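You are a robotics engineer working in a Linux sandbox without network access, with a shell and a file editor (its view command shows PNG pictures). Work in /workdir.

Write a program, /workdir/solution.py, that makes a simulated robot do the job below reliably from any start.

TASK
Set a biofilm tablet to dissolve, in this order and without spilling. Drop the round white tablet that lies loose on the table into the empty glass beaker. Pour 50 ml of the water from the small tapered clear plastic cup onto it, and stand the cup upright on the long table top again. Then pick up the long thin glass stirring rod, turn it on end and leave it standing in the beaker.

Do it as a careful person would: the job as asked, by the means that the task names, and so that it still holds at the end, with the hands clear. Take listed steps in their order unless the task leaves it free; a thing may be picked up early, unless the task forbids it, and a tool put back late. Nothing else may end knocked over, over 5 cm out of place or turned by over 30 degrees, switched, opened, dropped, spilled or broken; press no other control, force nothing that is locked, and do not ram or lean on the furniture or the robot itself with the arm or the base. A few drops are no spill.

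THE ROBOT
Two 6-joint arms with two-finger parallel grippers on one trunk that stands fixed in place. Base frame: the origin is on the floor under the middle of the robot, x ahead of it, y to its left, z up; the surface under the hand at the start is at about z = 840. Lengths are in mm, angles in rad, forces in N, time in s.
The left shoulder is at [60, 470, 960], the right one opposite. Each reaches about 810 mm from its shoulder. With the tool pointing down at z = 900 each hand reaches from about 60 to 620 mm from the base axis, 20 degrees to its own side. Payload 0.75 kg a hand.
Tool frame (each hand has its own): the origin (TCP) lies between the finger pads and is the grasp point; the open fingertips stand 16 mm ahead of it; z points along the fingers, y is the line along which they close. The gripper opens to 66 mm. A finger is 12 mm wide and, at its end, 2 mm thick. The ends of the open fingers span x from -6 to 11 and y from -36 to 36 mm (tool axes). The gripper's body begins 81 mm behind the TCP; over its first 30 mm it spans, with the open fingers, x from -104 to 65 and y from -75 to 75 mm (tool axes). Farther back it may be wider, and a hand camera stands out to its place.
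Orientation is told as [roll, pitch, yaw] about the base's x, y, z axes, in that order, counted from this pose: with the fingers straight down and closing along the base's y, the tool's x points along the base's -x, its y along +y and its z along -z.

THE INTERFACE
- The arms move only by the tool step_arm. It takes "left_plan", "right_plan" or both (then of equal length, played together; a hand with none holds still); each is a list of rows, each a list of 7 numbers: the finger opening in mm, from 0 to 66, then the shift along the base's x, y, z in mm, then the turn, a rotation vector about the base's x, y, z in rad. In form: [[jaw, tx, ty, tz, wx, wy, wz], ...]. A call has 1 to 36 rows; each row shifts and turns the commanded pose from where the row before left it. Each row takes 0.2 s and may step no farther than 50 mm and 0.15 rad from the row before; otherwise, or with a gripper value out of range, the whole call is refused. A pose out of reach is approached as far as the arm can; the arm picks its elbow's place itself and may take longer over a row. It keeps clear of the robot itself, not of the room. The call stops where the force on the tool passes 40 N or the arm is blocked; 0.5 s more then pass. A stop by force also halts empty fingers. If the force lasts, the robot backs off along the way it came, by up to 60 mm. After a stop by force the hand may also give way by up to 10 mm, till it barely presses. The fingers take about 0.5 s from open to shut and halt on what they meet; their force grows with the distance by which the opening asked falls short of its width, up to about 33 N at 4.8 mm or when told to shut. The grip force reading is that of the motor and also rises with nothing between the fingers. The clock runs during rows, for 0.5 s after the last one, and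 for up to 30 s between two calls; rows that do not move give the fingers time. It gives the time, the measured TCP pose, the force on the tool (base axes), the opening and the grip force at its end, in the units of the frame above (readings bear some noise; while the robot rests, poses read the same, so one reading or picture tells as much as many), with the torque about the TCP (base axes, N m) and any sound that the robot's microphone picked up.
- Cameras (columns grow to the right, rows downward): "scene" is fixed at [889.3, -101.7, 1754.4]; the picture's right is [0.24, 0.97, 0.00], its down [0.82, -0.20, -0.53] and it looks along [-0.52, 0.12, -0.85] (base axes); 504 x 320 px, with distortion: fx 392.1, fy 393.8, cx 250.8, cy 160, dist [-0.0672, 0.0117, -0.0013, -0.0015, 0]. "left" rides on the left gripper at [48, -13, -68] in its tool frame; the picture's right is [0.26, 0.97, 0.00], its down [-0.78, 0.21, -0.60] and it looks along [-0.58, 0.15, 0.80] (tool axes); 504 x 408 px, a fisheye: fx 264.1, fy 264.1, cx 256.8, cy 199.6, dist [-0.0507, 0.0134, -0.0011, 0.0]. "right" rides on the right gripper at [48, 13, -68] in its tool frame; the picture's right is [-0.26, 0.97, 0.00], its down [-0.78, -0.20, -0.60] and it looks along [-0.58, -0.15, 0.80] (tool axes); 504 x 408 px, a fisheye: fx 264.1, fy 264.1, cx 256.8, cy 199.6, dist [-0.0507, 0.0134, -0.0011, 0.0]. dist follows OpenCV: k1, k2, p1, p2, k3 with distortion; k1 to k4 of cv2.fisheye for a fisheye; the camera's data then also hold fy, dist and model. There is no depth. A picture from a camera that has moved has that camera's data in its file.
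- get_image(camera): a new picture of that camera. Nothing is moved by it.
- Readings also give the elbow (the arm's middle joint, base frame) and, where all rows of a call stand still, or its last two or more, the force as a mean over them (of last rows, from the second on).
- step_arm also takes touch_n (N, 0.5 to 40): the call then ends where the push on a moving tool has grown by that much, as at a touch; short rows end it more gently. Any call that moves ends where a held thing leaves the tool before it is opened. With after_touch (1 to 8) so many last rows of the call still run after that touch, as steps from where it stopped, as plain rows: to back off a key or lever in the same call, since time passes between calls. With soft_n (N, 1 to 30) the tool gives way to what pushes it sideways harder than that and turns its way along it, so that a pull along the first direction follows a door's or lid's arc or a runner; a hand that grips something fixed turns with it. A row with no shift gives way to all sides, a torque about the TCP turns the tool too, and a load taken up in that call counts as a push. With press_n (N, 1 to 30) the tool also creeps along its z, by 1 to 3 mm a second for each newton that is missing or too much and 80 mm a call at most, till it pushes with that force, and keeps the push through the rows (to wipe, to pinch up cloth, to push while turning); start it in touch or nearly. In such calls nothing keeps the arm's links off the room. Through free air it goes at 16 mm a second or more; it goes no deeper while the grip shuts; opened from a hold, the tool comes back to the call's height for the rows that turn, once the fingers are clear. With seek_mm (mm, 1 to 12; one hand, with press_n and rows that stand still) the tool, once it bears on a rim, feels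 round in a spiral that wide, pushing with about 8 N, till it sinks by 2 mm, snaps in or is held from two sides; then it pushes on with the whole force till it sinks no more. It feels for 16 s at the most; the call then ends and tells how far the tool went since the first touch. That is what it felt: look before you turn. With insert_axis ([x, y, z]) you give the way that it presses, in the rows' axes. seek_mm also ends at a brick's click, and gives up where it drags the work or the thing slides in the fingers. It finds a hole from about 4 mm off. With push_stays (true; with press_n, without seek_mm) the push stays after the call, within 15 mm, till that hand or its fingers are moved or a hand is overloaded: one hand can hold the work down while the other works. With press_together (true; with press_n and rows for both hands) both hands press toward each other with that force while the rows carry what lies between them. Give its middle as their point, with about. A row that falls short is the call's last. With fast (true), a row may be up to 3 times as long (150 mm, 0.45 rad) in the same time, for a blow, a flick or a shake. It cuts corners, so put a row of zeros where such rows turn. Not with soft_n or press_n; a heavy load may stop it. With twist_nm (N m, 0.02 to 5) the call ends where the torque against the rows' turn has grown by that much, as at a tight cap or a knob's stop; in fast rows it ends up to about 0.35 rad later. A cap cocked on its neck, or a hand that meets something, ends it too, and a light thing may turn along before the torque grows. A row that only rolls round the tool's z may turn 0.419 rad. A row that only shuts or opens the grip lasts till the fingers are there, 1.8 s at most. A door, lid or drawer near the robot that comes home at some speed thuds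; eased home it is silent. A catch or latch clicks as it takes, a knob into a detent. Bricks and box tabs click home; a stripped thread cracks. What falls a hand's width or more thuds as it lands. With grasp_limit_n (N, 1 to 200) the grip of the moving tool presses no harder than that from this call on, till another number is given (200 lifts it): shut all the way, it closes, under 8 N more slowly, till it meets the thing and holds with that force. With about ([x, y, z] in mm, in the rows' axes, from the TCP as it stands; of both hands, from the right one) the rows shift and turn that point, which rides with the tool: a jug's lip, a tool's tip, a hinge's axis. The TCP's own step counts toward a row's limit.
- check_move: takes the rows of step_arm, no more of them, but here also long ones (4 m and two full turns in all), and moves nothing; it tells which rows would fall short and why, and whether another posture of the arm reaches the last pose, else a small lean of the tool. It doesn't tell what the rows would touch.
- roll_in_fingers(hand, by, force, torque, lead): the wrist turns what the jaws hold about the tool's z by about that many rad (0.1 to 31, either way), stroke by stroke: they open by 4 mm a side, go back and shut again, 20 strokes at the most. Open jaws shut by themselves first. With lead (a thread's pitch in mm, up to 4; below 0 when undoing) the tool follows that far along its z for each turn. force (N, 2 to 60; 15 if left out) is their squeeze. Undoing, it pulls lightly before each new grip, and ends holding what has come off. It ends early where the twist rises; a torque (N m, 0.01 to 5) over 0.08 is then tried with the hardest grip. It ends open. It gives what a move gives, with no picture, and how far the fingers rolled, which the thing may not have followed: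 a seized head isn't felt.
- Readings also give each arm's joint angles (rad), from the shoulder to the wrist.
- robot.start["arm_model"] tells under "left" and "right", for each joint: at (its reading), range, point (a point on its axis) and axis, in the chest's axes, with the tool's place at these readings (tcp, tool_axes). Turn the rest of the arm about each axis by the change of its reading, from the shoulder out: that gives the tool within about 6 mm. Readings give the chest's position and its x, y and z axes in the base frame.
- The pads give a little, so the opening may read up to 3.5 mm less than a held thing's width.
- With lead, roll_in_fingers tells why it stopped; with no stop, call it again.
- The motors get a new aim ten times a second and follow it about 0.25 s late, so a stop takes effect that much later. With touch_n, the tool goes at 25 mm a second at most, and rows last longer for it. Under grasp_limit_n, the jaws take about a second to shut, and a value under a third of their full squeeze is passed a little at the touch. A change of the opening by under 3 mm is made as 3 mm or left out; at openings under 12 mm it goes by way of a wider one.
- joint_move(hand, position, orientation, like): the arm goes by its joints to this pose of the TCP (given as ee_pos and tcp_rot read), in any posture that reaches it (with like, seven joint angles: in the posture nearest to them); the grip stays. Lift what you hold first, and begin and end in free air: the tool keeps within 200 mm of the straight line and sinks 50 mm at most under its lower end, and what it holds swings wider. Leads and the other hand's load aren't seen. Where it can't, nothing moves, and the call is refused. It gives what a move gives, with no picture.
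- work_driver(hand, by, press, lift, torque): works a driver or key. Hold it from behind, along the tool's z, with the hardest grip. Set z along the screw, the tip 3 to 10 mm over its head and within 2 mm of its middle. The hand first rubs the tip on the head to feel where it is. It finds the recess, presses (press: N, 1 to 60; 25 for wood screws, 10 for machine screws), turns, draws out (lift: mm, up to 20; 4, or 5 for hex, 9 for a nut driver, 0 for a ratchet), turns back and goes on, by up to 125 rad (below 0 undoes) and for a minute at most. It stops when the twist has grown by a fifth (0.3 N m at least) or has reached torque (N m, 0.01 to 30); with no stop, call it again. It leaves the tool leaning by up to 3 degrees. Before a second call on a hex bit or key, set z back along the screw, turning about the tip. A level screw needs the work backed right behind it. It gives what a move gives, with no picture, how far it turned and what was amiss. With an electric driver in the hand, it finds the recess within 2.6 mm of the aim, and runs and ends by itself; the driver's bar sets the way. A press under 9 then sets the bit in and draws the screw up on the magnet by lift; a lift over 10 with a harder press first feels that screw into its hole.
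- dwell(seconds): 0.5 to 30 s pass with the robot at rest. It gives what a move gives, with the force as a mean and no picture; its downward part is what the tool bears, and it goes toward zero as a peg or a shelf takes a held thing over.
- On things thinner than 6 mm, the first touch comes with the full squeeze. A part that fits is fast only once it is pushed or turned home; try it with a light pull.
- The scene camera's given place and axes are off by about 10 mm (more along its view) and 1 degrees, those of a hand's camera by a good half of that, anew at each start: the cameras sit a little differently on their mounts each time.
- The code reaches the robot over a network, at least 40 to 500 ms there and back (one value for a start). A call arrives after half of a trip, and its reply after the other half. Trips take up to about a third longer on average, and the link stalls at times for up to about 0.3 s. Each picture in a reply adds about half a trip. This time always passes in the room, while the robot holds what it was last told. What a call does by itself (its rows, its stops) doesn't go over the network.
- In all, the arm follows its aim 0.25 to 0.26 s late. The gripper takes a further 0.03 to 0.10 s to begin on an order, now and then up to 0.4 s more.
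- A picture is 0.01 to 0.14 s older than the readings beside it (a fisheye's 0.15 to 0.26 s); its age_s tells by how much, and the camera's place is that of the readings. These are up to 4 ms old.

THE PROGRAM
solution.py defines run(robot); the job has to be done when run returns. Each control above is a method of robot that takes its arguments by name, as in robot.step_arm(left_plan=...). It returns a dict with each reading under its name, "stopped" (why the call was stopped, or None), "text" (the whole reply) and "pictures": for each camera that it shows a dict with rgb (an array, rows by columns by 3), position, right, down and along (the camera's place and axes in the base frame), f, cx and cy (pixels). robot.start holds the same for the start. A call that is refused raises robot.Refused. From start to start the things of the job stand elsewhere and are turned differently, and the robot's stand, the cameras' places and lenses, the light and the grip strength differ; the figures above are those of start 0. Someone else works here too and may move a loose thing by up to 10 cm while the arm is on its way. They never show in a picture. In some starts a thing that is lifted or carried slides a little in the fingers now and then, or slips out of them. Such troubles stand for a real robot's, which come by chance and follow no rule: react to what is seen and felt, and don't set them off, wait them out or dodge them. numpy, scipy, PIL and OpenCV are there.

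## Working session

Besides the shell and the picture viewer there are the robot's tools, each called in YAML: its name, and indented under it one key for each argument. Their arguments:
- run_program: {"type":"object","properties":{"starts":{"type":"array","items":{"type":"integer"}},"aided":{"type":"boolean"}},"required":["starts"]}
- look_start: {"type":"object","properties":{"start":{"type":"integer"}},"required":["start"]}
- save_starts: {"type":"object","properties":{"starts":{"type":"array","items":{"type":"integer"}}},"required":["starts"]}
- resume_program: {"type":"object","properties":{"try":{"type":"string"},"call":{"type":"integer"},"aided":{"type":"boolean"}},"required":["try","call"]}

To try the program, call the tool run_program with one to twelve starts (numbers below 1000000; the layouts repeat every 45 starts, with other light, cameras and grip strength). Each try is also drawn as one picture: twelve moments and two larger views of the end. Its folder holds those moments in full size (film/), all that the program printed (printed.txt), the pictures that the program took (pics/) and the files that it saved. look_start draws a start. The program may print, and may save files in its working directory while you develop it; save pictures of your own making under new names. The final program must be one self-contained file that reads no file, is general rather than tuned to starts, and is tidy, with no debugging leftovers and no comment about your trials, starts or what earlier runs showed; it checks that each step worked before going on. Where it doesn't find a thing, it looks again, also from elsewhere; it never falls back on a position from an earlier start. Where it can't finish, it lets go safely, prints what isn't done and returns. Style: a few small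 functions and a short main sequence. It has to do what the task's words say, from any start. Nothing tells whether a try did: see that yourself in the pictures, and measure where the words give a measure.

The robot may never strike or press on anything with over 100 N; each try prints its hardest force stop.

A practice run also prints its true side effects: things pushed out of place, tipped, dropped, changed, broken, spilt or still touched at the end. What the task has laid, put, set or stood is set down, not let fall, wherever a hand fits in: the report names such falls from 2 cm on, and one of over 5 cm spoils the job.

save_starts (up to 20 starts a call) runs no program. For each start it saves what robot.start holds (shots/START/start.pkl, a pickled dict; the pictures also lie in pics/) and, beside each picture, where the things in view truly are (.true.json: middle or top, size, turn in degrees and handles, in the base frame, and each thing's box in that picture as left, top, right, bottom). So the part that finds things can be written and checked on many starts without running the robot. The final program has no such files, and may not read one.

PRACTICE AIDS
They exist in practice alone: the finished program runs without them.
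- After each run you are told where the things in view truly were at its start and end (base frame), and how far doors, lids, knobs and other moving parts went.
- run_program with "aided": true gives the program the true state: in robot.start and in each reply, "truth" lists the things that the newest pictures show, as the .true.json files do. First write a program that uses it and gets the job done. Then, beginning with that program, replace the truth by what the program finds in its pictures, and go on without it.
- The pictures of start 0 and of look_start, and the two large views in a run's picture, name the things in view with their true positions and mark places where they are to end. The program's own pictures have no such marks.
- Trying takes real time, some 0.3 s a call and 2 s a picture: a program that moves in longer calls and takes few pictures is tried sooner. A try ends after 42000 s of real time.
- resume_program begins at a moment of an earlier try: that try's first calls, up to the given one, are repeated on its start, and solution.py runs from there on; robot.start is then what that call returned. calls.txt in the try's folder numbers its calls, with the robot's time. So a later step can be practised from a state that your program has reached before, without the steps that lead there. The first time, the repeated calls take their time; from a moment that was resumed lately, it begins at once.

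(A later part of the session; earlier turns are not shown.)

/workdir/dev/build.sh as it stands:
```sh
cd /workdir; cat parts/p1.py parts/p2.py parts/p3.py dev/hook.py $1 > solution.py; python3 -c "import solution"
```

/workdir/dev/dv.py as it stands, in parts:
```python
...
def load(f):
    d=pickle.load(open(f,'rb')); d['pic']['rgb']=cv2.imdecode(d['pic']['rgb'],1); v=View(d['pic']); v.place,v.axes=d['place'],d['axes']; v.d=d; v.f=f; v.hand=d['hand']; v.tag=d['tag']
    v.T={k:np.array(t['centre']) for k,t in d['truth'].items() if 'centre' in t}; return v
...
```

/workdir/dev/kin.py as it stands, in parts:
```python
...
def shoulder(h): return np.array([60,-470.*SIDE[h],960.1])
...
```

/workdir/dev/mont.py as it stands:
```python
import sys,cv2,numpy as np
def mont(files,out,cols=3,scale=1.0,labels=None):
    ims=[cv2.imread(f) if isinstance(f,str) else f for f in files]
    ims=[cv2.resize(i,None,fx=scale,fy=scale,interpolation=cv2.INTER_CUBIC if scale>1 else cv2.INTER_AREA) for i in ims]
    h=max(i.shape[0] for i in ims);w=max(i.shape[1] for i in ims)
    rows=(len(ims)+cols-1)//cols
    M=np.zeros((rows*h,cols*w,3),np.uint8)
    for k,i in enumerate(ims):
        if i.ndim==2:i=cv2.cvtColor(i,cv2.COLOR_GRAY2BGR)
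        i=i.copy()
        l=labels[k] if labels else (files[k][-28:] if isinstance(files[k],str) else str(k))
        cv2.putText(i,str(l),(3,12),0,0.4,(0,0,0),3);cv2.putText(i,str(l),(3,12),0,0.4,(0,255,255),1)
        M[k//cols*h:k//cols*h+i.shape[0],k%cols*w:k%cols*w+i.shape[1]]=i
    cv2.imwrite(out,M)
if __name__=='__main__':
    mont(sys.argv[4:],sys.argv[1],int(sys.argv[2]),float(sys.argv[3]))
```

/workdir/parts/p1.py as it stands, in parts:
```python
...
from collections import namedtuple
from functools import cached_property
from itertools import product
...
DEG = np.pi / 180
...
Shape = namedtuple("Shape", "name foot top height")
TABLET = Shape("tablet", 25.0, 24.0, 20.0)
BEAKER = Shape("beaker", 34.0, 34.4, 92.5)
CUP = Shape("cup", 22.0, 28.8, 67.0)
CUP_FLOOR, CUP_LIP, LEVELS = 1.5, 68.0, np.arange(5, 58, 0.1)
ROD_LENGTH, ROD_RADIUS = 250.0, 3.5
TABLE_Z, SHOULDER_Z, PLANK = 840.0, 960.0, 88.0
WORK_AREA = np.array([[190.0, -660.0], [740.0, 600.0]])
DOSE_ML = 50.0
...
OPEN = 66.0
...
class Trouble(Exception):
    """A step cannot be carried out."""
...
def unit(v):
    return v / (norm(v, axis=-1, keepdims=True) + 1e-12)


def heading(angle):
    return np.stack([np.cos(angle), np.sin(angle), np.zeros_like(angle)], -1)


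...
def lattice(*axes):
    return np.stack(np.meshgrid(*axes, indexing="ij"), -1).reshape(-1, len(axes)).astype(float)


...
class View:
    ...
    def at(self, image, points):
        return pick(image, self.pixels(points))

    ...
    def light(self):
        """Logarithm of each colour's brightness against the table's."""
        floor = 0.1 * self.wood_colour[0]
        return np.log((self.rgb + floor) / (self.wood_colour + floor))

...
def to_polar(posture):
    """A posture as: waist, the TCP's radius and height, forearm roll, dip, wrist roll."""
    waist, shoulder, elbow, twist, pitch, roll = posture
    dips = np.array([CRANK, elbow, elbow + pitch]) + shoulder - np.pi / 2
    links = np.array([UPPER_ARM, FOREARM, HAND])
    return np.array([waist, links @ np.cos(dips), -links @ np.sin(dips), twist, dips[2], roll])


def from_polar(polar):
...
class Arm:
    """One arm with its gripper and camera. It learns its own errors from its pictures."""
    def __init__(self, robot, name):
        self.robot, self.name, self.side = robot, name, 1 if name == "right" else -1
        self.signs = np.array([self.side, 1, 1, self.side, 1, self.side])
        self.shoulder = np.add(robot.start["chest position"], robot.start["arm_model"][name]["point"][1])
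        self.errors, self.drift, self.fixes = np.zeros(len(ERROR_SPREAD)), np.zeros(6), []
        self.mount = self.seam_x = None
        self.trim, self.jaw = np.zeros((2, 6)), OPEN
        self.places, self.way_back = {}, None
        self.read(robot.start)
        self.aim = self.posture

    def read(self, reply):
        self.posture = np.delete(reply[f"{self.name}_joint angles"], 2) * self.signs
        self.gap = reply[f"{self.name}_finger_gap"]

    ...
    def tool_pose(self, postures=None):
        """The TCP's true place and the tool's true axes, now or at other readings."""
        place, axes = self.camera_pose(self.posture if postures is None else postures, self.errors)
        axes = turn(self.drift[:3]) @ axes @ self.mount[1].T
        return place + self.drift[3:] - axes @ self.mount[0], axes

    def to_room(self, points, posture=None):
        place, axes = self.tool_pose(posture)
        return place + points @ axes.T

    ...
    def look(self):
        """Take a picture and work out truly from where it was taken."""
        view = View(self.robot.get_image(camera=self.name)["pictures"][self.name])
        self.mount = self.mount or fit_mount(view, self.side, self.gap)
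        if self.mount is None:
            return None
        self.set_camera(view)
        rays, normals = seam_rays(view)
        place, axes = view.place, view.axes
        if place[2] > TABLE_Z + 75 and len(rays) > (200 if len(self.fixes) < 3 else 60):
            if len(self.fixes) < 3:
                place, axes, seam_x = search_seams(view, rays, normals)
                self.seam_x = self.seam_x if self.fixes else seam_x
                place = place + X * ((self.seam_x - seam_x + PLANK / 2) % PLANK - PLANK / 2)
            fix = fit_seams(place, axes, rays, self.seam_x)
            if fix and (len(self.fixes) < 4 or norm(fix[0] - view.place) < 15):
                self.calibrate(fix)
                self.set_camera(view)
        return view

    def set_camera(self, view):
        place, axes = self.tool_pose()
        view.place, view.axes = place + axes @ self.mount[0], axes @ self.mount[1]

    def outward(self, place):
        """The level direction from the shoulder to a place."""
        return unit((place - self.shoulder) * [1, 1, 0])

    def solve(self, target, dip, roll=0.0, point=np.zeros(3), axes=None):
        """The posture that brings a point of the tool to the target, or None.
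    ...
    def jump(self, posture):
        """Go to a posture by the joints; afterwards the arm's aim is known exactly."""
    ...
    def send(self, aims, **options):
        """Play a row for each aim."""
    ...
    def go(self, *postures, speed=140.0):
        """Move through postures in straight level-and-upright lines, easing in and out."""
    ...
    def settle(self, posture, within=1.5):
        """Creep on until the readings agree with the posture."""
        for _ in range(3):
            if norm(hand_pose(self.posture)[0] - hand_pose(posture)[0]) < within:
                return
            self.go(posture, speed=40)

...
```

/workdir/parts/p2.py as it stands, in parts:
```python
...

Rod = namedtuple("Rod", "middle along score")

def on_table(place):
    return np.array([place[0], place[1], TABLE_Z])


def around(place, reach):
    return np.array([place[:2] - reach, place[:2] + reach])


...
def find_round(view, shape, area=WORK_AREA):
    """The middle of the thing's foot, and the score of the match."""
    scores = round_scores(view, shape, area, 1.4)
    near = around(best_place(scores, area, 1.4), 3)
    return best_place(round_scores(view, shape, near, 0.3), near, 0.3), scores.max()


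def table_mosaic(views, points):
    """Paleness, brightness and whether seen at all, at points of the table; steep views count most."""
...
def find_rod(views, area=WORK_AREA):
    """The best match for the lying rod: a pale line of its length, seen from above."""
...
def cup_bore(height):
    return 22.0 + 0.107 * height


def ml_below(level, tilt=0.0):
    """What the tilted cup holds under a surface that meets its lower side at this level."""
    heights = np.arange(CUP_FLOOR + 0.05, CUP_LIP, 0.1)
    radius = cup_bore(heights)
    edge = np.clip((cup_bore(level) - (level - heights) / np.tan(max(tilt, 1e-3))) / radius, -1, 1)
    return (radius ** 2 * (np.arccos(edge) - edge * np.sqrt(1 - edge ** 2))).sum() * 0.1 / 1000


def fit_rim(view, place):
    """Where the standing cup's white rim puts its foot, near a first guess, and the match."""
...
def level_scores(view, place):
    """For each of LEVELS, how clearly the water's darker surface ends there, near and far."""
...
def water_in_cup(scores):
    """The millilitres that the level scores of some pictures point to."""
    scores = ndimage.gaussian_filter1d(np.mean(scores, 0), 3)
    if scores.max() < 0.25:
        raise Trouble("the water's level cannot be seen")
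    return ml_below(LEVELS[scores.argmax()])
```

View /workdir/v/a.png

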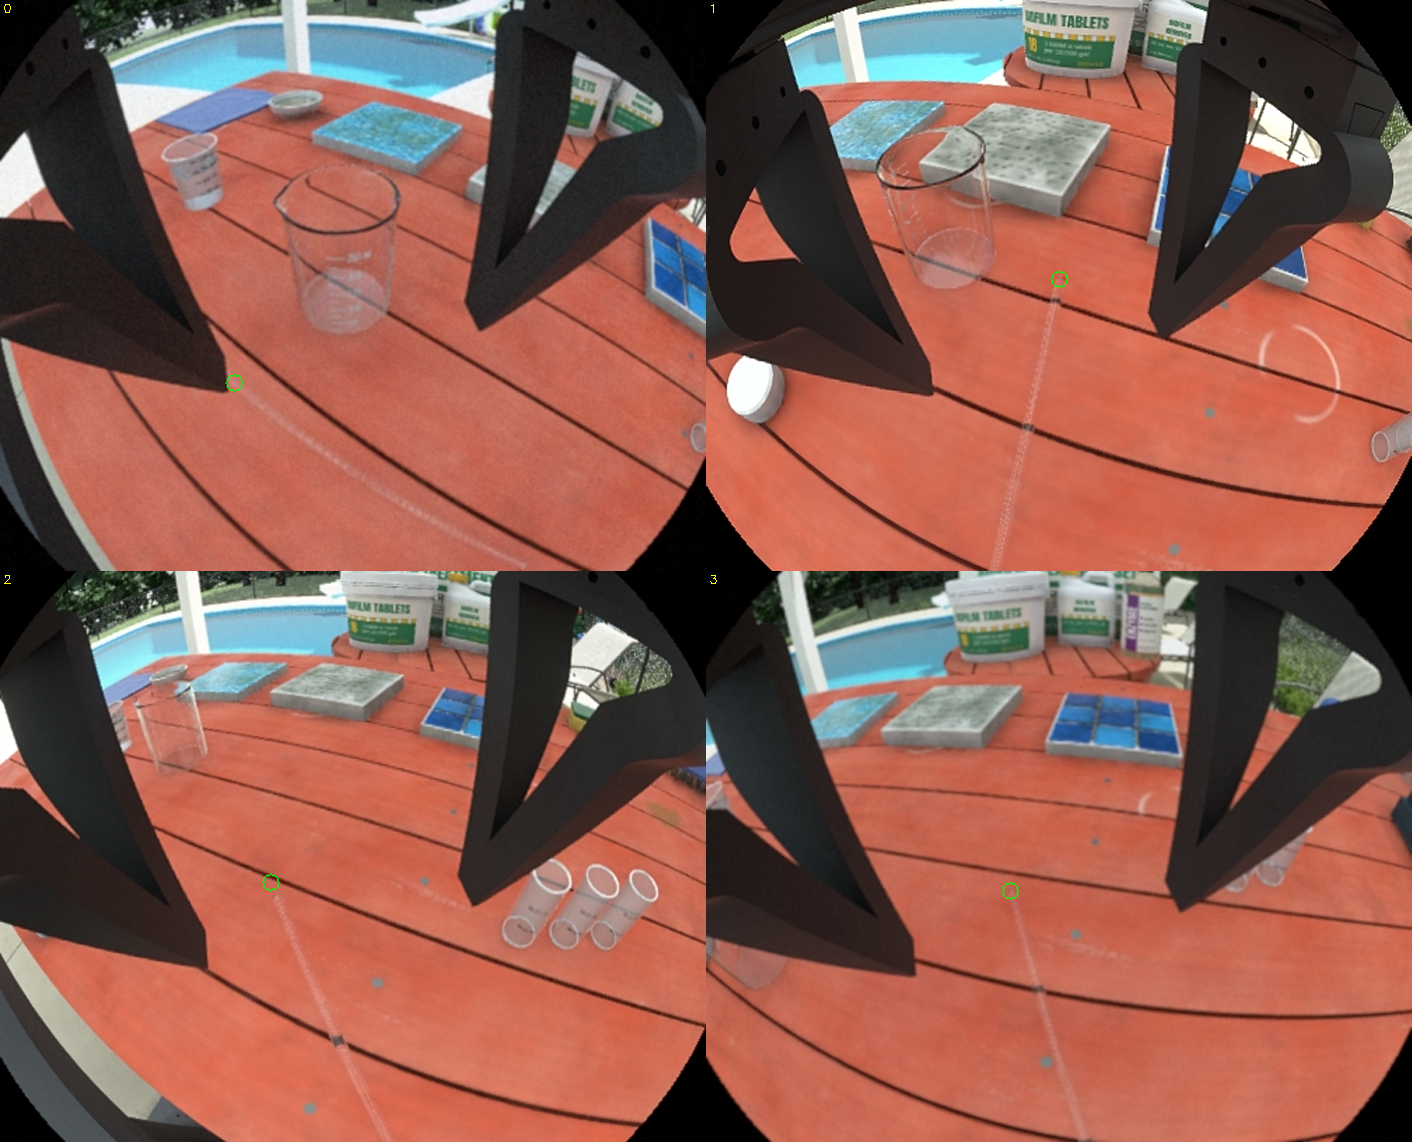

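```bash
cd /workdir; cat > parts/p3.py <<'E'


# ---------------------------------------------------------------- looking about

# Waist (inward), radius, height, dip and roll: at rest, and for the looks over half the table.
HOME = (5, 270, 1120, 90, 0)
SURVEY = [(10, 270, 1110, 90, 10), (55, 440, 1090, 90, 55), (45, 560, 1060, 70, 20),
          (20, 450, 1100, 85, -40), (38, 420, 1030, 55, -55), (30, 380, 1020, 50, 60)]
# Distance short of a thing and dip from which the hand looks at it.
LOOKOUTS = [(20, 75), (40, 62), (60, 52), (80, 45), (130, 42), (180, 40), (240, 40)]
TRAVEL, MATCH, MOVED = 170.0, 0.48, 12.0


def stance(arm, waist, radius, height, dip, roll):
    return from_polar([arm.side * waist * DEG, radius, height - arm.shoulder[2], 0, dip * DEG,
                       arm.side * roll * DEG])


def raised(posture, height):
    """The posture with the TCP at least that high over the table."""
    polar = to_polar(posture)
    polar[2] = max(polar[2], height + TABLE_Z - SHOULDER_Z)
    return from_polar(polar)


def go_home(arm):
    home = stance(arm, *HOME)
    if abs(arm.aim - home).max() > 1e-6:
        arm.go(raised(arm.posture, TRAVEL), home)
        arm.jump(home)


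def find(views, thing, area=WORK_AREA):
    """A round thing's foot, or the rod's two ends, and the score of the match."""
    if thing is ROD:
        rod = find_rod(views, area)
        return rod.middle + np.outer([-0.5, 0.5], ROD.height * rod.along), rod.score
    return max((find_round(view, thing, area) for view in views), key=lambda match: match[1])


def middle(place):
    return np.atleast_2d(place).mean(0)


def note(arm, thing, place):
    """Remember a place; the other arm keeps its own reckoning of it while that agrees."""
    arm.places[thing] = place
    if norm(middle(arm.other.places.get(thing, np.zeros(3))) - middle(place)) > 30:
        arm.other.places[thing] = place


def survey(arms, *things):
    """Where one of the things has no known place, look over the table for all that lack one."""
    if all(thing in arms[0].places for thing in things):
        return
    for arm in arms:
        go_home(arm.other)
        for look in SURVEY:
            arm.go(stance(arm, *look))
            arm.look()
        go_home(arm)
    for thing in {TABLET, BEAKER, CUP, ROD} - set(arms[0].places):
        matches = [(*find(arm.views[-len(SURVEY):], thing), arm) for arm in arms]
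        for place, score, arm in sorted(matches, key=lambda match: match[1]):
            if score > MATCH:
                note(arm, thing, place)
    for thing in set(things) - set(arms[0].places):
        raise Trouble(f"the {thing.name} is nowhere to be seen")


def spot(arm, thing):
    """Find a thing near its last place in the newest pictures; tell how far it is off."""
    last = middle(arm.places[thing])
    views, reach = (arm.views[-3:], 240) if thing is ROD else (arm.views[-1:], 125)
    place, score = find(views, thing, around(last, reach))
    if score < MATCH:
        return np.inf
    note(arm, thing, place)
    return norm(middle(place) - last)


def first(postures):
    return next((posture for posture in postures if posture is not None), None)


def lookout(arm, place, aside, steepest):
    out = arm.outward(place)
    return first(arm.solve(place - back * out + aside * np.cross(Z, out) + TRAVEL * Z, dip * DEG)
                 for back, dip in LOOKOUTS if dip <= steepest)


def locate(arm, thing, asides=(0, 0, 90, -90), steepest=90):
    """Go and see exactly where a thing is; if it is not found from any side, forget its place."""
    go_home(arm.other)
    for aside in asides:
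        arm.go(lookout(arm, middle(arm.places[thing]), aside, steepest))
        arm.look()
        if spot(arm, thing) < 30:
            return
    del arm.places[thing], arm.other.places[thing]
    raise Trouble(f"the {thing.name} is gone from its place")


def nearest(arms, thing):
    return min(arms, key=lambda arm: norm(middle(arm.places[thing]) - arm.shoulder))


# ---------------------------------------------------------------- taking and bringing

def gripper_balls(arm, gap):
    """Balls that cover the gripper: x, y, z in the tool frame, and radius."""
    finger = np.array([[2, 2, 8, 6], [3, 5, -8, 9], [5, 8, -26, 14], [8, 9, -50, 20]]) + [0, gap / 2, 0, 0]
    rail = [[0, y, -97, 24] for y in (-55, -28, 0, 28, 55)]
    body = [[*arm.mount[0] - 5 * Z, 20], [42, 0, -98, 26], [-75, 0, -135, 38], [-30, 0, -140, 42], [0, 0, -200, 42]]
    return np.r_[finger, finger * [1, -1, 1, 1], rail, body]


def clearance(arm, postures, gap, things):
    """The least room, up to 20 mm, that the gripper leaves to the table and to standing things."""
    if any(posture is None for posture in postures):
        return -np.inf
    balls = gripper_balls(arm, gap)
    centres = np.array([arm.to_room(balls[:, :3], posture) for posture in postures])
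    room = [np.where(balls[:, 2] < -40, centres[..., 2] - TABLE_Z, np.inf)]
    for thing in set(things) & set(arm.places):
        way = centres - arm.places[thing]
        beyond = [norm(way[..., :2], axis=-1) - thing.top - 2, way[..., 2] - thing.height - 2]
        room.append(norm(np.maximum(beyond, 0), axis=0))
    return min((np.array(room) - balls[:, 3]).min(), 20)


def choose(arms, options, thing):
    """Pick the best arm, let it see the beaker and the thing, and pick its best way anew."""
    def best(candidates):
        ways = [(worth, arm, way) for arm in candidates for worth, way in options(arm)]
        if not ways:
            raise Trouble(f"the {thing.name} cannot be brought to the beaker")
        return max(ways, key=lambda way: way[0])[1:]

    arm, _ = best(arms)
    locate(arm, BEAKER)
    locate(arm, thing)
    return best([arm])


def close_in(arm, thing, aim, heights):
    """Come down to a thing by stations, aiming anew from a picture at each; give the pictures."""
    arm.go(raised(aim(heights[0]), TRAVEL))
    for height in heights:
        arm.go(aim(height), speed=80)
        arm.look()
        if spot(arm, thing) > MOVED:
            raise Trouble(f"the {thing.name} is not where it was")
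        for other in {BEAKER, CUP} & set(arm.places) - {thing}:
            if MOVED < spot(arm, other) < np.inf:
                raise Trouble(f"the {other.name} is not where it was")
    return arm.views[-len(heights):]


def take(arm, thing, posture, width, force):
    """Grip the thing at this posture and lift it."""
    arm.go(posture, speed=50)
    arm.go(posture, speed=40)
    arm.grip(0, force)
    if not width - 4.5 < arm.gap < width + 4.5:
        raise Trouble(f"the fingers missed the {thing.name}")
    arm.way_back, arm.held_gap = posture, arm.gap
    arm.go(raised(posture, TRAVEL), speed=70)
    check_hold(arm, thing)


def check_hold(arm, thing):
    if arm.gap < arm.held_gap / 2:
        arm.way_back = None
        raise Trouble(f"the {thing.name} has slipped out of the fingers")


def bring(arm, thing, aim, steepest=90):
    """Carry the held thing to the beaker, looking past it from the side, and follow if it is moved."""
    for _ in range(3):
        locate(arm, BEAKER, arm.side * np.array([-70, -70, 70]), steepest)
        arm.go(aim(), speed=70)
        arm.look()
        check_hold(arm, thing)
        if not MOVED < spot(arm, BEAKER) < np.inf:
            return
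    raise Trouble("the beaker does not stay in its place")


def let_go(arm, jaw=OPEN):
    arm.grip(jaw)
    arm.way_back = None


def set_down(arm, posture):
    arm.go(raised(arm.posture, TRAVEL), raised(posture, TRAVEL), speed=100)
    arm.go(raised(posture, to_polar(posture)[2] + SHOULDER_Z - TABLE_Z + 15), speed=70)
    arm.go(posture, speed=25)
    arm.settle(posture)
    let_go(arm)


def withdraw(arm):
    """Put back what the hand still holds, open it and go home."""
    if arm.way_back is not None and arm.gap > arm.held_gap / 2:
        set_down(arm, arm.way_back)
    if arm.jaw == 0:
        let_go(arm)
    go_home(arm)


# ---------------------------------------------------------------- the tablet

TIPS = np.array([1.5, 0, 8.0])
TABLET_GRIP = 14.0


def tips_over(arm, thing, height, dip, roll=0.0):
    return arm.solve(arm.places[thing] + height * Z, dip, roll, TIPS)


def tablet_options(arm):
    """Dips and rolls with which the arm takes the tablet and reaches the beaker, and their worth."""
    leans = [(90, roll) for roll in range(-90, 91, 30)] + [(dip, 0) for dip in range(80, 25, -5)]
    for dip, roll in np.array(leans) * DEG:
        postures = [tips_over(arm, TABLET, height, dip, roll) for height in (TABLET_GRIP, 150)]
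        room = clearance(arm, [*postures, tips_over(arm, BEAKER, 150, dip)], OPEN, (BEAKER, CUP))
        if room > 2:
            yield room + 3 * dip - abs(roll) / 2, (dip, roll)


def tablet_in_beaker(arm):
    """Whether something white lies on the beaker's floor."""
    locate(arm, BEAKER)
    view, face = arm.views[-1], lattice(*[range(-16, 17, 4)] * 2, [TABLET.height])
    white = (view.at(view.pale, arm.places[BEAKER] + face) > 0.7) & (view.at(view.light[..., 0], arm.places[BEAKER] + face) > -0.2)
    return white.mean() > 0.4


def drop_tablet(arms):
    """True if the tablet lies in the beaker; else make one try at it."""
    survey(arms, BEAKER)
    if tablet_in_beaker(nearest(arms, BEAKER)):
        return True
    survey(arms, TABLET)
    arm, (dip, roll) = choose(arms, tablet_options, TABLET)
    arm.grip(OPEN)
    close_in(arm, TABLET, lambda height: tips_over(arm, TABLET, height, dip, roll), (90, 45))
    take(arm, TABLET, tips_over(arm, TABLET, TABLET_GRIP, dip, roll), 2 * TABLET.top + 1, 20)
    bring(arm, TABLET, lambda: tips_over(arm, BEAKER, 135, dip))
    mouth = tips_over(arm, BEAKER, BEAKER.height + 11, dip)
    arm.go(mouth, speed=40)
    arm.settle(mouth)
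    let_go(arm, 58)


# ---------------------------------------------------------------- the water

PADS = np.array([1.5, 0, 3.0])
CUP_GRIP, POUR_HEIGHT = 44.0, 150.0
# Dip at the grip and dip at the pour, best first; the lower ones reach farther.
POUR_DIPS = np.array([(40, 40), (35, 35), (45, 45), (30, 30), (26, 26), (26, 14)]) * DEG
# What stays in the cup after a brisk pour, beyond what its shape would keep.
CLINGING_ML = 8.0


def tilt_keeping(ml):
    return brentq(lambda tilt: ml_below(CUP_LIP, tilt) - np.clip(ml, 4, 130), 0, 90 * DEG)


def up_in_tool(dip, roll=0.0):
    return np.array([-np.cos(dip) * np.cos(roll), np.cos(dip) * np.sin(roll), -np.sin(dip)])


def beside_cup(arm, place, dip, lift=0.0):
    """The posture for gripping a cup at this place, or one that much higher and farther back."""
    return arm.solve(place - min(lift * 1.25, 70) * arm.outward(place) + (CUP_GRIP + lift) * Z, dip, 0, PADS)


def roll_for(arm, tilt, grip_dip, dip):
    """The wrist roll that tips the held cup so far."""
    cosine = (np.cos(tilt) - np.sin(dip) * np.sin(grip_dip)) / (np.cos(dip) * np.cos(grip_dip))
    return -arm.side * np.arccos(np.clip(cosine, -1, 1))


def pour_posture(arm, tilt, grip_dip, dip):
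    """The posture that tips the held cup so far, its lip a little short of the beaker's middle."""
    roll = roll_for(arm, tilt, grip_dip, dip)
    axis, up = up_in_tool(grip_dip), up_in_tool(dip, roll)
    lip = PADS + (CUP_LIP - CUP_GRIP) * axis + cup_bore(CUP_LIP) * unit(axis * (up @ axis) - up)
    aim = lip + 12 * unit(axis - up * (up @ axis))
    return arm.solve(arm.places[BEAKER] + POUR_HEIGHT * Z, dip, roll, aim - up * (up @ (aim - PADS)))


def cup_room(arm, place, dip):
    return clearance(arm, [beside_cup(arm, place, dip, lift) for lift in (0, 20, 40, 70)], OPEN, [BEAKER])


def pour_options(arm, place=None):
    """Dips with which the arm takes the cup and pours from it, and their worth."""
    for rank, (grip_dip, dip) in enumerate(POUR_DIPS):
        room = cup_room(arm, arm.places[CUP] if place is None else place, grip_dip)
        if room > 3 and pour_posture(arm, 70 * DEG, grip_dip, dip) is not None:
            yield min(room, 10) - rank, (grip_dip, dip)


def gauge_cup(arm, dip):
    """Come up to the cup, ready to grip it, and tell how many millilitres it holds."""
    arm.grip(OPEN)
    views = close_in(arm, CUP, lambda lift: beside_cup(arm, arm.places[CUP], dip, lift), (70, 40))
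    return water_in_cup([level_scores(view, fit_rim(view, arm.places[CUP])[0]) for view in views])


def take_cup(arm, dip):
    take(arm, CUP, beside_cup(arm, arm.places[CUP], dip), 2 * cup_bore(CUP_GRIP) + 1, 10)


def is_bare(arm, place):
    """Whether the table is free all round a place."""
    rod = np.linspace(*arm.places.get(ROD, np.zeros((2, 3))), 25)
    patch = table_mosaic(arm.views[:len(SURVEY)], place + lattice(*[range(-50, 51, 2)] * 2, [0]).reshape(51, 51, 3))
    return (norm(rod - place, axis=1).min() > 70 and norm(arm.places[BEAKER] - place) > 130
            and patch[..., 2].all() and cv2.blur(patch[..., 0], (5, 5)).max() < 0.4)


def hand_cup_over(arms):
    """Stand the cup where the arm that reaches the beaker can take it."""
    giver, spots = nearest(arms, CUP), lattice(range(300, 541, 40), range(-160, 161, 40), [TABLE_Z])
    locate(giver, CUP)
    for place, dip in product(sorted(spots, key=lambda spot: norm(spot - [400, 0, TABLE_Z])), POUR_DIPS[:5, 0]):
        if (is_bare(giver, place) and min(cup_room(giver, at, dip) for at in (giver.places[CUP], place)) > 3
                and any(pour_options(giver.other, place))):
            gauge_cup(giver, dip)
            take_cup(giver, dip)
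            set_down(giver, beside_cup(giver, place, dip))
            note(giver, CUP, place)
            giver.go(beside_cup(giver, place, dip, 70), speed=70)
            return
    raise Trouble("the cup cannot be brought to the beaker")


def tip_cup(arm, dips, holds, keep):
    """Pour briskly, so that no water runs down the cup's wall, by rolling the wrist alone."""
    ready, peak = tilt_keeping(holds) - 12 * DEG, tilt_keeping(keep - CLINGING_ML)

    def rolled(tilt):
        posture = pour_posture(arm, peak, *dips)
        return None if posture is None else posture + np.eye(6)[5] * (roll_for(arm, tilt, *dips) - roll_for(arm, peak, *dips))

    bring(arm, CUP, lambda: rolled(0), steepest=45)
    arm.go(rolled(ready), speed=70)
    arm.settle(rolled(ready))
    rest, swing = arm.aim, np.eye(6)[5] * (roll_for(arm, peak, *dips) - roll_for(arm, ready, *dips))
    count = max(3, int(abs(swing[5]) / 0.4) + 1)
    shares = np.r_[np.linspace(0, 1, count + 1)[1:], np.ones(7), np.linspace(1, 0, count + 1)[1:]]
    arm.send(rest + np.outer(shares, swing))
    arm.go(rolled(0))


def pour_water(arms, gauged):
    """True if the cup stands and holds a dose less than at first; else make one try at it."""
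    survey(arms, BEAKER, CUP)
    if not any(way for arm in arms for way in pour_options(arm)):
        return hand_cup_over(arms)
    arm, dips = choose(arms, pour_options, CUP)
    gauged.append(gauge_cup(arm, dips[0]))
    keep = max(gauged[0] - DOSE_ML, 0)
    if gauged[-1] < keep + 4:
        print(f"Poured {gauged[0] - gauged[-1]:.0f} ml.")
        return True
    take_cup(arm, dips[0])
    tip_cup(arm, dips, gauged[-1], keep)
    set_down(arm, arm.way_back)
    arm.go(beside_cup(arm, arm.places[CUP], dips[0], 70), speed=70)


# ---------------------------------------------------------------- the rod

PINCH = np.array([6.5, 0, 16.0])
ROD_HOLD, ROD_JAW, ROD_ROLL = 185.0, 32.0, 163 * DEG


def over_rod(arm, toward, pitch, height):
    """The posture over the rod's grip point; the end lying toward that side becomes its foot."""
    top, foot = sorted(arm.places[ROD], key=lambda end: end @ toward)
    way = unit(foot - top)
    grip, x, z = foot - ROD_HOLD * way, -way * np.cos(pitch) - Z * np.sin(pitch), way * np.sin(pitch) - Z * np.cos(pitch)
    out = arm.outward(grip)
    roll = np.arctan2(np.cross(way, out)[2], way @ out)
    return arm.solve(grip + height * Z, 90 * DEG - pitch * np.cos(roll), roll, PINCH, np.c_[x, np.cross(z, x), z])


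def rod_on_end(arm, pitch, dip, roll, height, inside=0.0):
    """The posture that holds the rod's foot that high, and the beaker's axis that far up the rod."""
    down = np.array([-np.cos(pitch), 0, np.sin(pitch)])
    point = PINCH + ROD.top * up_in_tool(90 * DEG - pitch) + (ROD_HOLD - inside) * down
    return arm.solve(arm.places[BEAKER] + (height + inside) * Z, dip, roll, point)


def rod_options(arm):
    """Ways to take the rod and to hold it on end in the beaker, and their worth."""
    along = unit(np.diff(arm.places[ROD], axis=0)[0])
    for toward, pitch in product((along, -along), np.array([12, 0, 25, 35]) * DEG):
        grips = [over_rod(arm, toward, pitch, height) for height in (0, 40, 130)]
        room = clearance(arm, grips, ROD_JAW, (BEAKER, CUP))
        for lean, side in product(np.array([0, 8, 16]) * DEG, (1, -1)) if room > 3 else ():
            hold = (pitch, pitch - lean, side * ROD_ROLL)
            ends = [rod_on_end(arm, *hold, 125), rod_on_end(arm, *hold, 22, 35)]
            least = min(room, clearance(arm, ends, OPEN, (BEAKER, CUP)))
            if least > 3:
                awkward = 10 * abs(pitch - 12 * DEG) + 20 * lean + 4 * abs(grips[0][3]) + abs(grips[0][5] - hold[2])
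                yield least - awkward, (toward, hold)


def rod_in_beaker(arm):
    return False


def stand_rod(arms):
    """True if the rod stands in the beaker; else make one try at it."""
    survey(arms, BEAKER)
    if rod_in_beaker(nearest(arms, BEAKER)):
        return True
    survey(arms, ROD)
    arm, (toward, hold) = choose(arms, rod_options, ROD)
    arm.grip(ROD_JAW)
    close_in(arm, ROD, lambda height: over_rod(arm, toward, hold[0], height), (130, 80, 40))
    take(arm, ROD, over_rod(arm, toward, hold[0], -4), 2 * ROD.top - 1, 25)
    arm.look()
    for _ in range(3):
        arm.go(rod_on_end(arm, *hold, 125), speed=110)
        arm.look()
        check_hold(arm, ROD)
        if spot(arm, BEAKER) < 5:
            break
    else:
        raise Trouble("the beaker cannot be seen under the rod")
    inside = rod_on_end(arm, *hold, 22, 35)
    arm.go(inside, speed=50)
    arm.settle(inside)
    arm.look()
    let_go(arm)
    arm.look()
    back = to_polar(inside) + [0, -140, 40, 0, 0, 0]
    arm.go(from_polar(back), speed=70)
    arm.look()
    return True


# ---------------------------------------------------------------- the job

def attempt(step, arms):
    """Try a step once; however that goes, end with empty hands at rest."""
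    done = False
    for action in (lambda: step(arms), *(partial(withdraw, arm) for arm in arms)):
        try:
            done = action() or done
        except (Trouble, arms[0].robot.Refused) as trouble:
            print(f"Trouble: {trouble}.")
    return done


def run(robot):
    arms = left, right = Arm(robot, "left"), Arm(robot, "right")
    left.other, right.other = right, left
    for arm in arms:
        arm.jump(stance(arm, *HOME))
    steps = {"drop the tablet into the beaker": drop_tablet,
             "pour 50 ml of water and stand the cup back": partial(pour_water, gauged=[]),
             "stand the rod in the beaker": stand_rod}
    for number, step in enumerate(steps.values()):
        if not any(attempt(step, arms) for _ in range(8)):
            print("Not done: " + "; ".join(list(steps)[number:]) + ".")
            return
    print("Done.")
E
python3 - <<'E'
import re
p=open('/workdir/parts/p1.py').read()
p=p.replace("from functools import cached_property","from functools import cached_property, partial")
p=p.replace('''CUP_FLOOR, CUP_LIP, LEVELS = 1.5, 68.0, np.arange(5, 58, 0.1)
ROD_LENGTH, ROD_RADIUS = 250.0, 3.5
''','''ROD = Shape("rod", 3.5, 3.5, 250.0)
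CUP_FLOOR, CUP_LIP, LEVELS = 1.5, 68.0, np.arange(5, 58, 0.1)
''')
p=p.replace("        self.places, self.way_back = {}, None\n","        self.views, self.places = [], {}\n        self.other = self.way_back = self.held_gap = None\n")
p=p.replace('''        if self.mount is None:
            return None
        self.set_camera(view)''','''        if self.mount is None:
            return
        self.views.append(view)
        self.set_camera(view)''')
p=p.replace('''                self.set_camera(view)
        return view
''','''                self.set_camera(view)
''')
open('/workdir/parts/p1.py','w').write(p)
p=open('/workdir/parts/p2.py').read()
p=p.replace('ROD_LENGTH','ROD.height').replace('ROD_RADIUS','ROD.top').replace('Rod = namedtuple("Rod"','Line = namedtuple("Line"').replace('Rod(','Line(')
open('/workdir/parts/p2.py','w').write(p)
E
cat > dev/hook.py <<'E'


# DEV HOOK
import pickle as _pk, sys as _sys, os as _os
np.set_printoptions(suppress=True,precision=1,linewidth=200)
_look=Arm.look; _read=Arm.read; _n=[0]; _T=[0.0]; TRUTH={}
_LOG=open('log.txt','a') if _os.path.basename(_os.getcwd())!='workdir' else open(_os.devnull,'w')
def _log(*a): print('%6.1f'%_T[0],*a,file=_LOG,flush=True)
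def _note(reply):
    for t in reply.get('truth',[]) or []:
        TRUTH[t['name'].split()[-1]]=t
def _read2(self,reply):
    _read(self,reply); _T[0]=reply['time_s']; self.force=np.array(reply[self.name+'_wrist_force'])
    odd=[l for l in reply.get('text','').split('\n') if l and not l.startswith(('time_s','left_','right_','chest','left joints allow','right joints allow'))]
    if _T[0] and (reply.get('stopped') or odd): _log('   !!',self.name,reply.get('stopped'),odd,self.posture/DEG,self.force)
class _Spy:
    def __init__(s,r): s.r=r
    def get_image(s,**k):
        g=s.r.get_image(**k); _note(g); s.pic=g['pictures'][k['camera']]; return g
def _look2(self,*a,**k):
    r=self.robot; spy=self.robot=_Spy(r); nf=len(self.fixes); nv=len(self.views)
    try: _look(self,*a,**k)
    finally: self.robot=r
    if len(self.views)==nv: _log('NO VIEW'); return
    v=self.views[-1]
    f=_sys._getframe(1); tag=[]
    while f and len(tag)<4: tag.append(f.f_code.co_name); f=f.f_back
    pic=dict(spy.pic); pic['rgb']=cv2.imencode('.png',np.asarray(pic['rgb']))[1]
    _os.makedirs('views',exist_ok=True); v.n=_n[0]
    if len(self.fixes)==nf: _log('   nofix',v.n,tag[:2],v.place[2].round())
    _pk.dump(dict(pic=pic,place=v.place,axes=v.axes,tool=self.tool_pose(),hand=self.name,gap=self.gap,posture=self.posture,aim=self.aim,tag=tag,t=_T[0],truth=dict(TRUTH),fixed=len(self.fixes)>nf,drift=self.drift,errors=self.errors,mount=self.mount,seam_x=self.seam_x,places={k.name:p for k,p in self.places.items()}),open('views/%03d.pkl'%_n[0],'wb')); _n[0]+=1
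Arm.look=_look2; Arm.read=_read2
def _wrap(name,show):
    f=globals()[name]
    def g(*a,**k):
        r=f(*a,**k); s=show(r,*a,**k)
        if s: _log(name,*s)
        return r
    globals()[name]=g
_wrap('find',lambda r,V,t,area=None:(V[-1].n,t.name,middle(r[0])[:2],'%.2f'%r[1],'' if area is None else middle(r[0])[:2]-area.mean(0),_sys._getframe(2).f_code.co_name if area is None else _sys._getframe(4).f_code.co_name))
def _deg(w): return [_deg(x) for x in w] if isinstance(w,tuple) else np.round(w if np.ndim(w) else w/DEG,1).tolist()
_wrap('choose',lambda r,arms,o,t:(t.name,r[0].name,_deg(r[1])))
_wrap('water_in_cup',lambda r,sc:('%.1f'%r,[(round(ml_below(LEVELS[ndimage.gaussian_filter1d(s,3).argmax()]),1),round(float(s.max()),2)) for s in sc]))
_wrap('fit_rim',lambda r,v,p:(v.n,r[0]-p,'%.2f'%r[1]))
_wrap('check_hold',lambda r,a,t:(t.name,a.held_gap,a.gap))
_wrap('tablet_in_beaker',lambda r,a:(r,))
_wrap('rod_in_beaker',lambda r,a:(r,))
_wrap('tip_cup',lambda r,a,d,h,k:('holds %.1f keep %.1f peak %.1f'%(h,k,tilt_keeping(k-CLINGING_ML)/DEG),))
_ti=Trouble.__init__
def _tinit(s,*a): _ti(s,*a); _log('TROUBLE',*a)
Trouble.__init__=_tinit
def _save(name,arms,**extra):
    st=[{k:v for k,v in a.__dict__.items() if k not in('robot','other','places','views')} for a in arms]
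    pl=[{k.name:v for k,v in a.places.items()} for a in arms]
    _pk.dump((st,pl,extra),open(name+'.pkl','wb')); _log('saved',name)
def _load(path,robot):
    st,pl,extra=_pk.load(open(path,'rb')); arms=[]
    for s,p in zip(st,pl):
        a=Arm.__new__(Arm); a.__dict__.update(s); a.robot=robot; a.views=[]
        a.places={{'cup':CUP,'beaker':BEAKER,'tablet':TABLET,'rod':ROD}[k]:v for k,v in p.items()}; arms.append(a)
    arms[0].other,arms[1].other=arms[1],arms[0]
    return arms,extra
E
cat > dev/feas.py <<'E'
exec(open('/workdir/dev/dv.py').read())
class R: start=pickle.load(open('/workdir/shots/0/start.pkl','rb'))
L=pickle.load(open('/workdir/dev/layouts.pkl','rb'))
def mk(l):
    arms=[Arm(R,n) for n in('left','right')]
    for a in arms:
        s=a.side; a.mount=(np.array([48,12.5*s,-68.3]),np.array([[-0.2574*s,-0.7748,-0.5774],[0.9663,-0.2071*s,-0.1529*s],[-0.0011*s,-0.5973,0.8020]]))
        for t in(TABLET,BEAKER,CUP): a.places[t]=on_table(l[t.name]['centre'])
        a.places[ROD]=on_table(l['rod']['centre'])+np.outer([-125,125],heading(np.array(l['rod']['yaw']*DEG)))
    arms[0].other,arms[1].other=arms[1],arms[0]; return arms
def _deg(w): return [_deg(x) for x in w] if isinstance(w,tuple) else np.round(w if np.ndim(w) else w/DEG,1).tolist()
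def best(arms,opt):
    W=[(w,a,way) for a in arms for w,way in opt(a)]
    if not W: return 'NONE'
    w,a,way=max(W,key=lambda x:x[0]); return '%s %4.1f %s n%d'%(a.name[0],w,_deg(way[1] if opt is rod_options else way),len(W))
if __name__=='__main__':
  for k in sorted(L):
    arms=mk(L[k]); t=time.time()
    print(k,'|',' | '.join('%-34s'%best(arms,o) for o in(tablet_options,pour_options,rod_options)),'%.1f'%(time.time()-t))
E
python3 dev/feas.py
```

```text
0 | l 23.7 [70.0, 0.0] n8              | l 10.0 [40.0, 40.0] n6             | r 15.6 [12.0, 4.0, 163.0] n24      0.3
1 | l 23.1 [60.0, 0.0] n4              | l 10.0 [40.0, 40.0] n6             | r 17.5 [12.0, 12.0, 163.0] n24     0.3
2 | r 23.1 [60.0, 0.0] n8              | l  9.0 [35.0, 35.0] n4             | r 18.7 [12.0, 12.0, 163.0] n58     0.3
3 | l 23.7 [70.0, 0.0] n11             | l 10.0 [40.0, 40.0] n6             | r 17.1 [12.0, 12.0, -163.0] n18    0.2
4 | l 22.6 [50.0, 0.0] n6              | l 10.0 [40.0, 40.0] n5             | r 17.2 [12.0, 12.0, 163.0] n28     0.2
5 | l 24.7 [90.0, 0.0] n17             | l 10.0 [40.0, 40.0] n6             | r 17.2 [12.0, 12.0, -163.0] n18    0.2
6 | r 22.6 [50.0, 0.0] n4              | l  5.0 [26.0, 14.0] n1             | r 19.5 [12.0, 12.0, -163.0] n42    0.2
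7 | r 22.9 [55.0, 0.0] n8              | l  9.0 [35.0, 35.0] n6             | r 18.6 [12.0, 12.0, -163.0] n48    0.2
8 | r 22.6 [50.0, 0.0] n8              | r 10.0 [40.0, 40.0] n7             | r 18.2 [12.0, 12.0, -163.0] n48    0.3
9 | l 23.4 [65.0, 0.0] n4              | l 10.0 [40.0, 40.0] n6             | r 17.1 [12.0, 12.0, 163.0] n22     0.3
10 | r 23.7 [70.0, 0.0] n8              | r 10.0 [40.0, 40.0] n6             | r 17.9 [0.0, 0.0, 163.0] n42       0.2
11 | r 22.9 [55.0, 0.0] n5              | l  6.0 [26.0, 26.0] n2             | r 19.4 [12.0, 12.0, 163.0] n48     0.2
12 | r 23.4 [65.0, 0.0] n8              | r 10.0 [40.0, 40.0] n9             | r 17.4 [12.0, 12.0, -163.0] n24    0.2
13 | l 12.7 [40.0, 0.0] n3              | l  9.0 [35.0, 35.0] n4             | r 19.7 [12.0, 12.0, 163.0] n32     0.3
14 | l 24.7 [90.0, 0.0] n15             | l 10.0 [40.0, 40.0] n6             | r 17.2 [12.0, 12.0, -163.0] n24    0.2
15 | r 23.7 [70.0, 0.0] n11             | l  9.0 [35.0, 35.0] n4             | r 18.7 [12.0, 12.0, -163.0] n48    0.2
16 | l 23.9 [75.0, 0.0] n10             | l 10.0 [40.0, 40.0] n6             | r 17.3 [12.0, 12.0, -163.0] n24    0.2
17 | l 22.6 [50.0, 0.0] n5              | l 10.0 [40.0, 40.0] n5             | r 18.5 [12.0, 12.0, 163.0] n32     0.2
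18 | r 23.4 [65.0, 0.0] n10             | r 10.0 [40.0, 40.0] n10            | r 17.9 [0.0, 0.0, -163.0] n30      0.2
19 | r 23.1 [60.0, 0.0] n7              | l  7.0 [30.0, 30.0] n3             | r 18.9 [12.0, 12.0, 163.0] n48     0.3
20 | l 23.7 [70.0, 0.0] n9              | l 10.0 [40.0, 40.0] n9             | r 17.2 [12.0, 12.0, -163.0] n24    0.2
21 | l 23.1 [60.0, 0.0] n11             | l 10.0 [40.0, 40.0] n6             | r 19.5 [12.0, 12.0, -163.0] n36    0.2
22 | r 22.6 [50.0, 0.0] n4              | l  5.0 [26.0, 14.0] n1             | r 17.4 [12.0, 12.0, 163.0] n24     0.3
23 | l 23.1 [60.0, 0.0] n6              | l 10.0 [40.0, 40.0] n6             | r 17.2 [12.0, 12.0, 163.0] n24     0.2
24 | l 23.9 [75.0, 0.0] n12             | l 10.0 [40.0, 40.0] n6             | r 17.2 [12.0, 12.0, 163.0] n22     0.2
25 | l 24.2 [80.0, 0.0] n10             | l 10.0 [40.0, 40.0] n6             | l 14.8 [25.0, 25.0, -163.0] n12    0.2
26 | r 24.2 [80.0, 0.0] n14             | l 10.0 [40.0, 40.0] n5             | r 17.9 [0.0, 0.0, 163.0] n30       0.2
27 | l 12.7 [40.0, 0.0] n2              | l  7.0 [30.0, 30.0] n3             | r 19.7 [12.0, 12.0, -163.0] n42    0.3
28 | l 23.7 [70.0, 0.0] n11             | l 10.0 [40.0, 40.0] n6             | r 18.5 [12.0, 12.0, -163.0] n56    0.2
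29 | r 24.7 [90.0, 0.0] n17             | r 10.0 [40.0, 40.0] n6             | r 17.1 [12.0, 12.0, 163.0] n24     0.2
30 | l 12.7 [40.0, 0.0] n2              | l  7.0 [30.0, 30.0] n3             | l 17.4 [12.0, 12.0, 163.0] n36     0.3
31 | r 22.6 [50.0, 0.0] n5              | l  7.0 [30.0, 30.0] n3             | r 19.5 [12.0, 12.0, 163.0] n42     0.3
32 | l 24.2 [80.0, 0.0] n8              | l 10.0 [40.0, 40.0] n6             | l 17.2 [12.0, 12.0, -163.0] n24    0.2
33 | l 22.9 [55.0, 0.0] n8              | l 10.0 [40.0, 40.0] n6             | r 19.7 [12.0, 12.0, -163.0] n40    0.2
34 | r 22.9 [55.0, 0.0] n8              | r 10.0 [40.0, 40.0] n10            | r 18.4 [12.0, 12.0, 163.0] n48     0.2
35 | r 22.6 [50.0, 0.0] n4              | r 10.0 [40.0, 40.0] n7             | r 17.2 [12.0, 12.0, 163.0] n22     0.2
36 | r 24.5 [90.0, 30.0] n14            | r 10.0 [40.0, 40.0] n8             | r 17.6 [12.0, 12.0, -163.0] n36    0.2
37 | l 24.2 [80.0, 0.0] n8              | l 10.0 [40.0, 40.0] n6             | r 19.7 [12.0, 12.0, -163.0] n30    0.3
38 | r 24.7 [90.0, 0.0] n17             | r 10.0 [40.0, 40.0] n6             | r 17.4 [12.0, 12.0, 163.0] n30     0.2
39 | l 24.2 [80.0, 0.0] n10             | l 10.0 [40.0, 40.0] n6             | r 17.2 [12.0, 12.0, -163.0] n24    0.2
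40 | r 23.4 [65.0, 0.0] n7              | r 10.0 [40.0, 40.0] n6             | r 17.2 [12.0, 12.0, -163.0] n24    0.2
41 | l 24.2 [80.0, 0.0] n6              | l 10.0 [40.0, 40.0] n6             | r 17.2 [12.0, 12.0, 163.0] n22     0.3
42 | l 24.7 [90.0, 0.0] n17             | l 10.0 [40.0, 40.0] n6             | l  6.8 [35.0, 35.0, -163.0] n12    0.2
43 | l 23.7 [70.0, 0.0] n15             | l 10.0 [40.0, 40.0] n6             | NONE                               0.2
44 | r 23.4 [65.0, 0.0] n7              | NONE                               | r 19.6 [12.0, 12.0, 163.0] n42     0.3
```

```bash
cd /workdir; echo "" > dev/none.py; sh dev/build.sh dev/none.py; ls
```

```text
dev
parts
pics
runs
shots
solution.py
start0
v
```

run_program:
  starts: [16]

```text
start 16: the program ran to its end; ended at 1235 s after 505 calls; force stops 0; side effects: none; picture: runs/023_start16/film.png
truly, at the start (base frame, mm): pool tablet middle [387.0, 185.0, 850.0], turned -89.0 degrees; lab beaker middle [488.0, 62.0, 887.0], turned -43.0 degrees; dosing cup middle [507.0, 277.0, 874.0], turned -2.0 degrees; patio table top [590.0, -250.0, 840.0], turned -90.0 degrees; stirring rod middle [390.0, -23.0, 843.0], turned 92.0 degrees; sample cell middle [550.0, -271.0, 872.0], turned -90.0 degrees
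truly, at the end (base frame, mm): lab beaker middle [488.0, 62.0, 887.0], turned -43.0 degrees; dosing cup middle [521.0, 272.0, 874.0], turned -10.0 degrees; patio table top [590.0, -250.0, 840.0], turned -90.0 degrees; stirring rod middle [390.0, -23.0, 843.0], turned 92.0 degrees; grout brush middle [314.0, -659.0, 848.0], turned -90.0 degrees; sample cell middle [574.0, -347.0, 872.0], turned -90.0 degrees; sample cell middle [562.0, -309.0, 872.0], turned -90.0 degrees; sample cell middle [550.0, -271.0, 872.0], turned -90.0 degrees; biofilm spray trigger middle [560.0, -823.0, 1065.0], turned to -0.0 degrees (shut 0.0, open 20.0)
truly, parts that move: biofilm spray trigger turns from 0 (shut) to 20 (open) degrees: -0 at the start, -0 to -0 on the way, -0 at the end; power key slides from 0 (shut) to 2 (open) mm: -0 at the start, -0 to -0 on the way, -0 at the end
Trouble: the left arm stopped: stopped in row 6 (left hand): the held thing left the tool; the commanded pose is now the measured one.
Trouble: the left arm stopped: stopped in row 13 (left hand): the held thing left the tool; the commanded pose is now the measured one.
Trouble: the beaker is gone from its place.
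Trouble: the beaker is gone from its place.
Trouble: the beaker is gone from its place.
Trouble: the beaker is gone from its place.
Trouble: the beaker is gone from its place.
Trouble: the beaker is gone from its place.
Trouble: the beaker is gone from its place.
Trouble: the beaker is gone from its place.
Not done: pour 50 ml of water and stand the cup back; stand the rod in the beaker.
```

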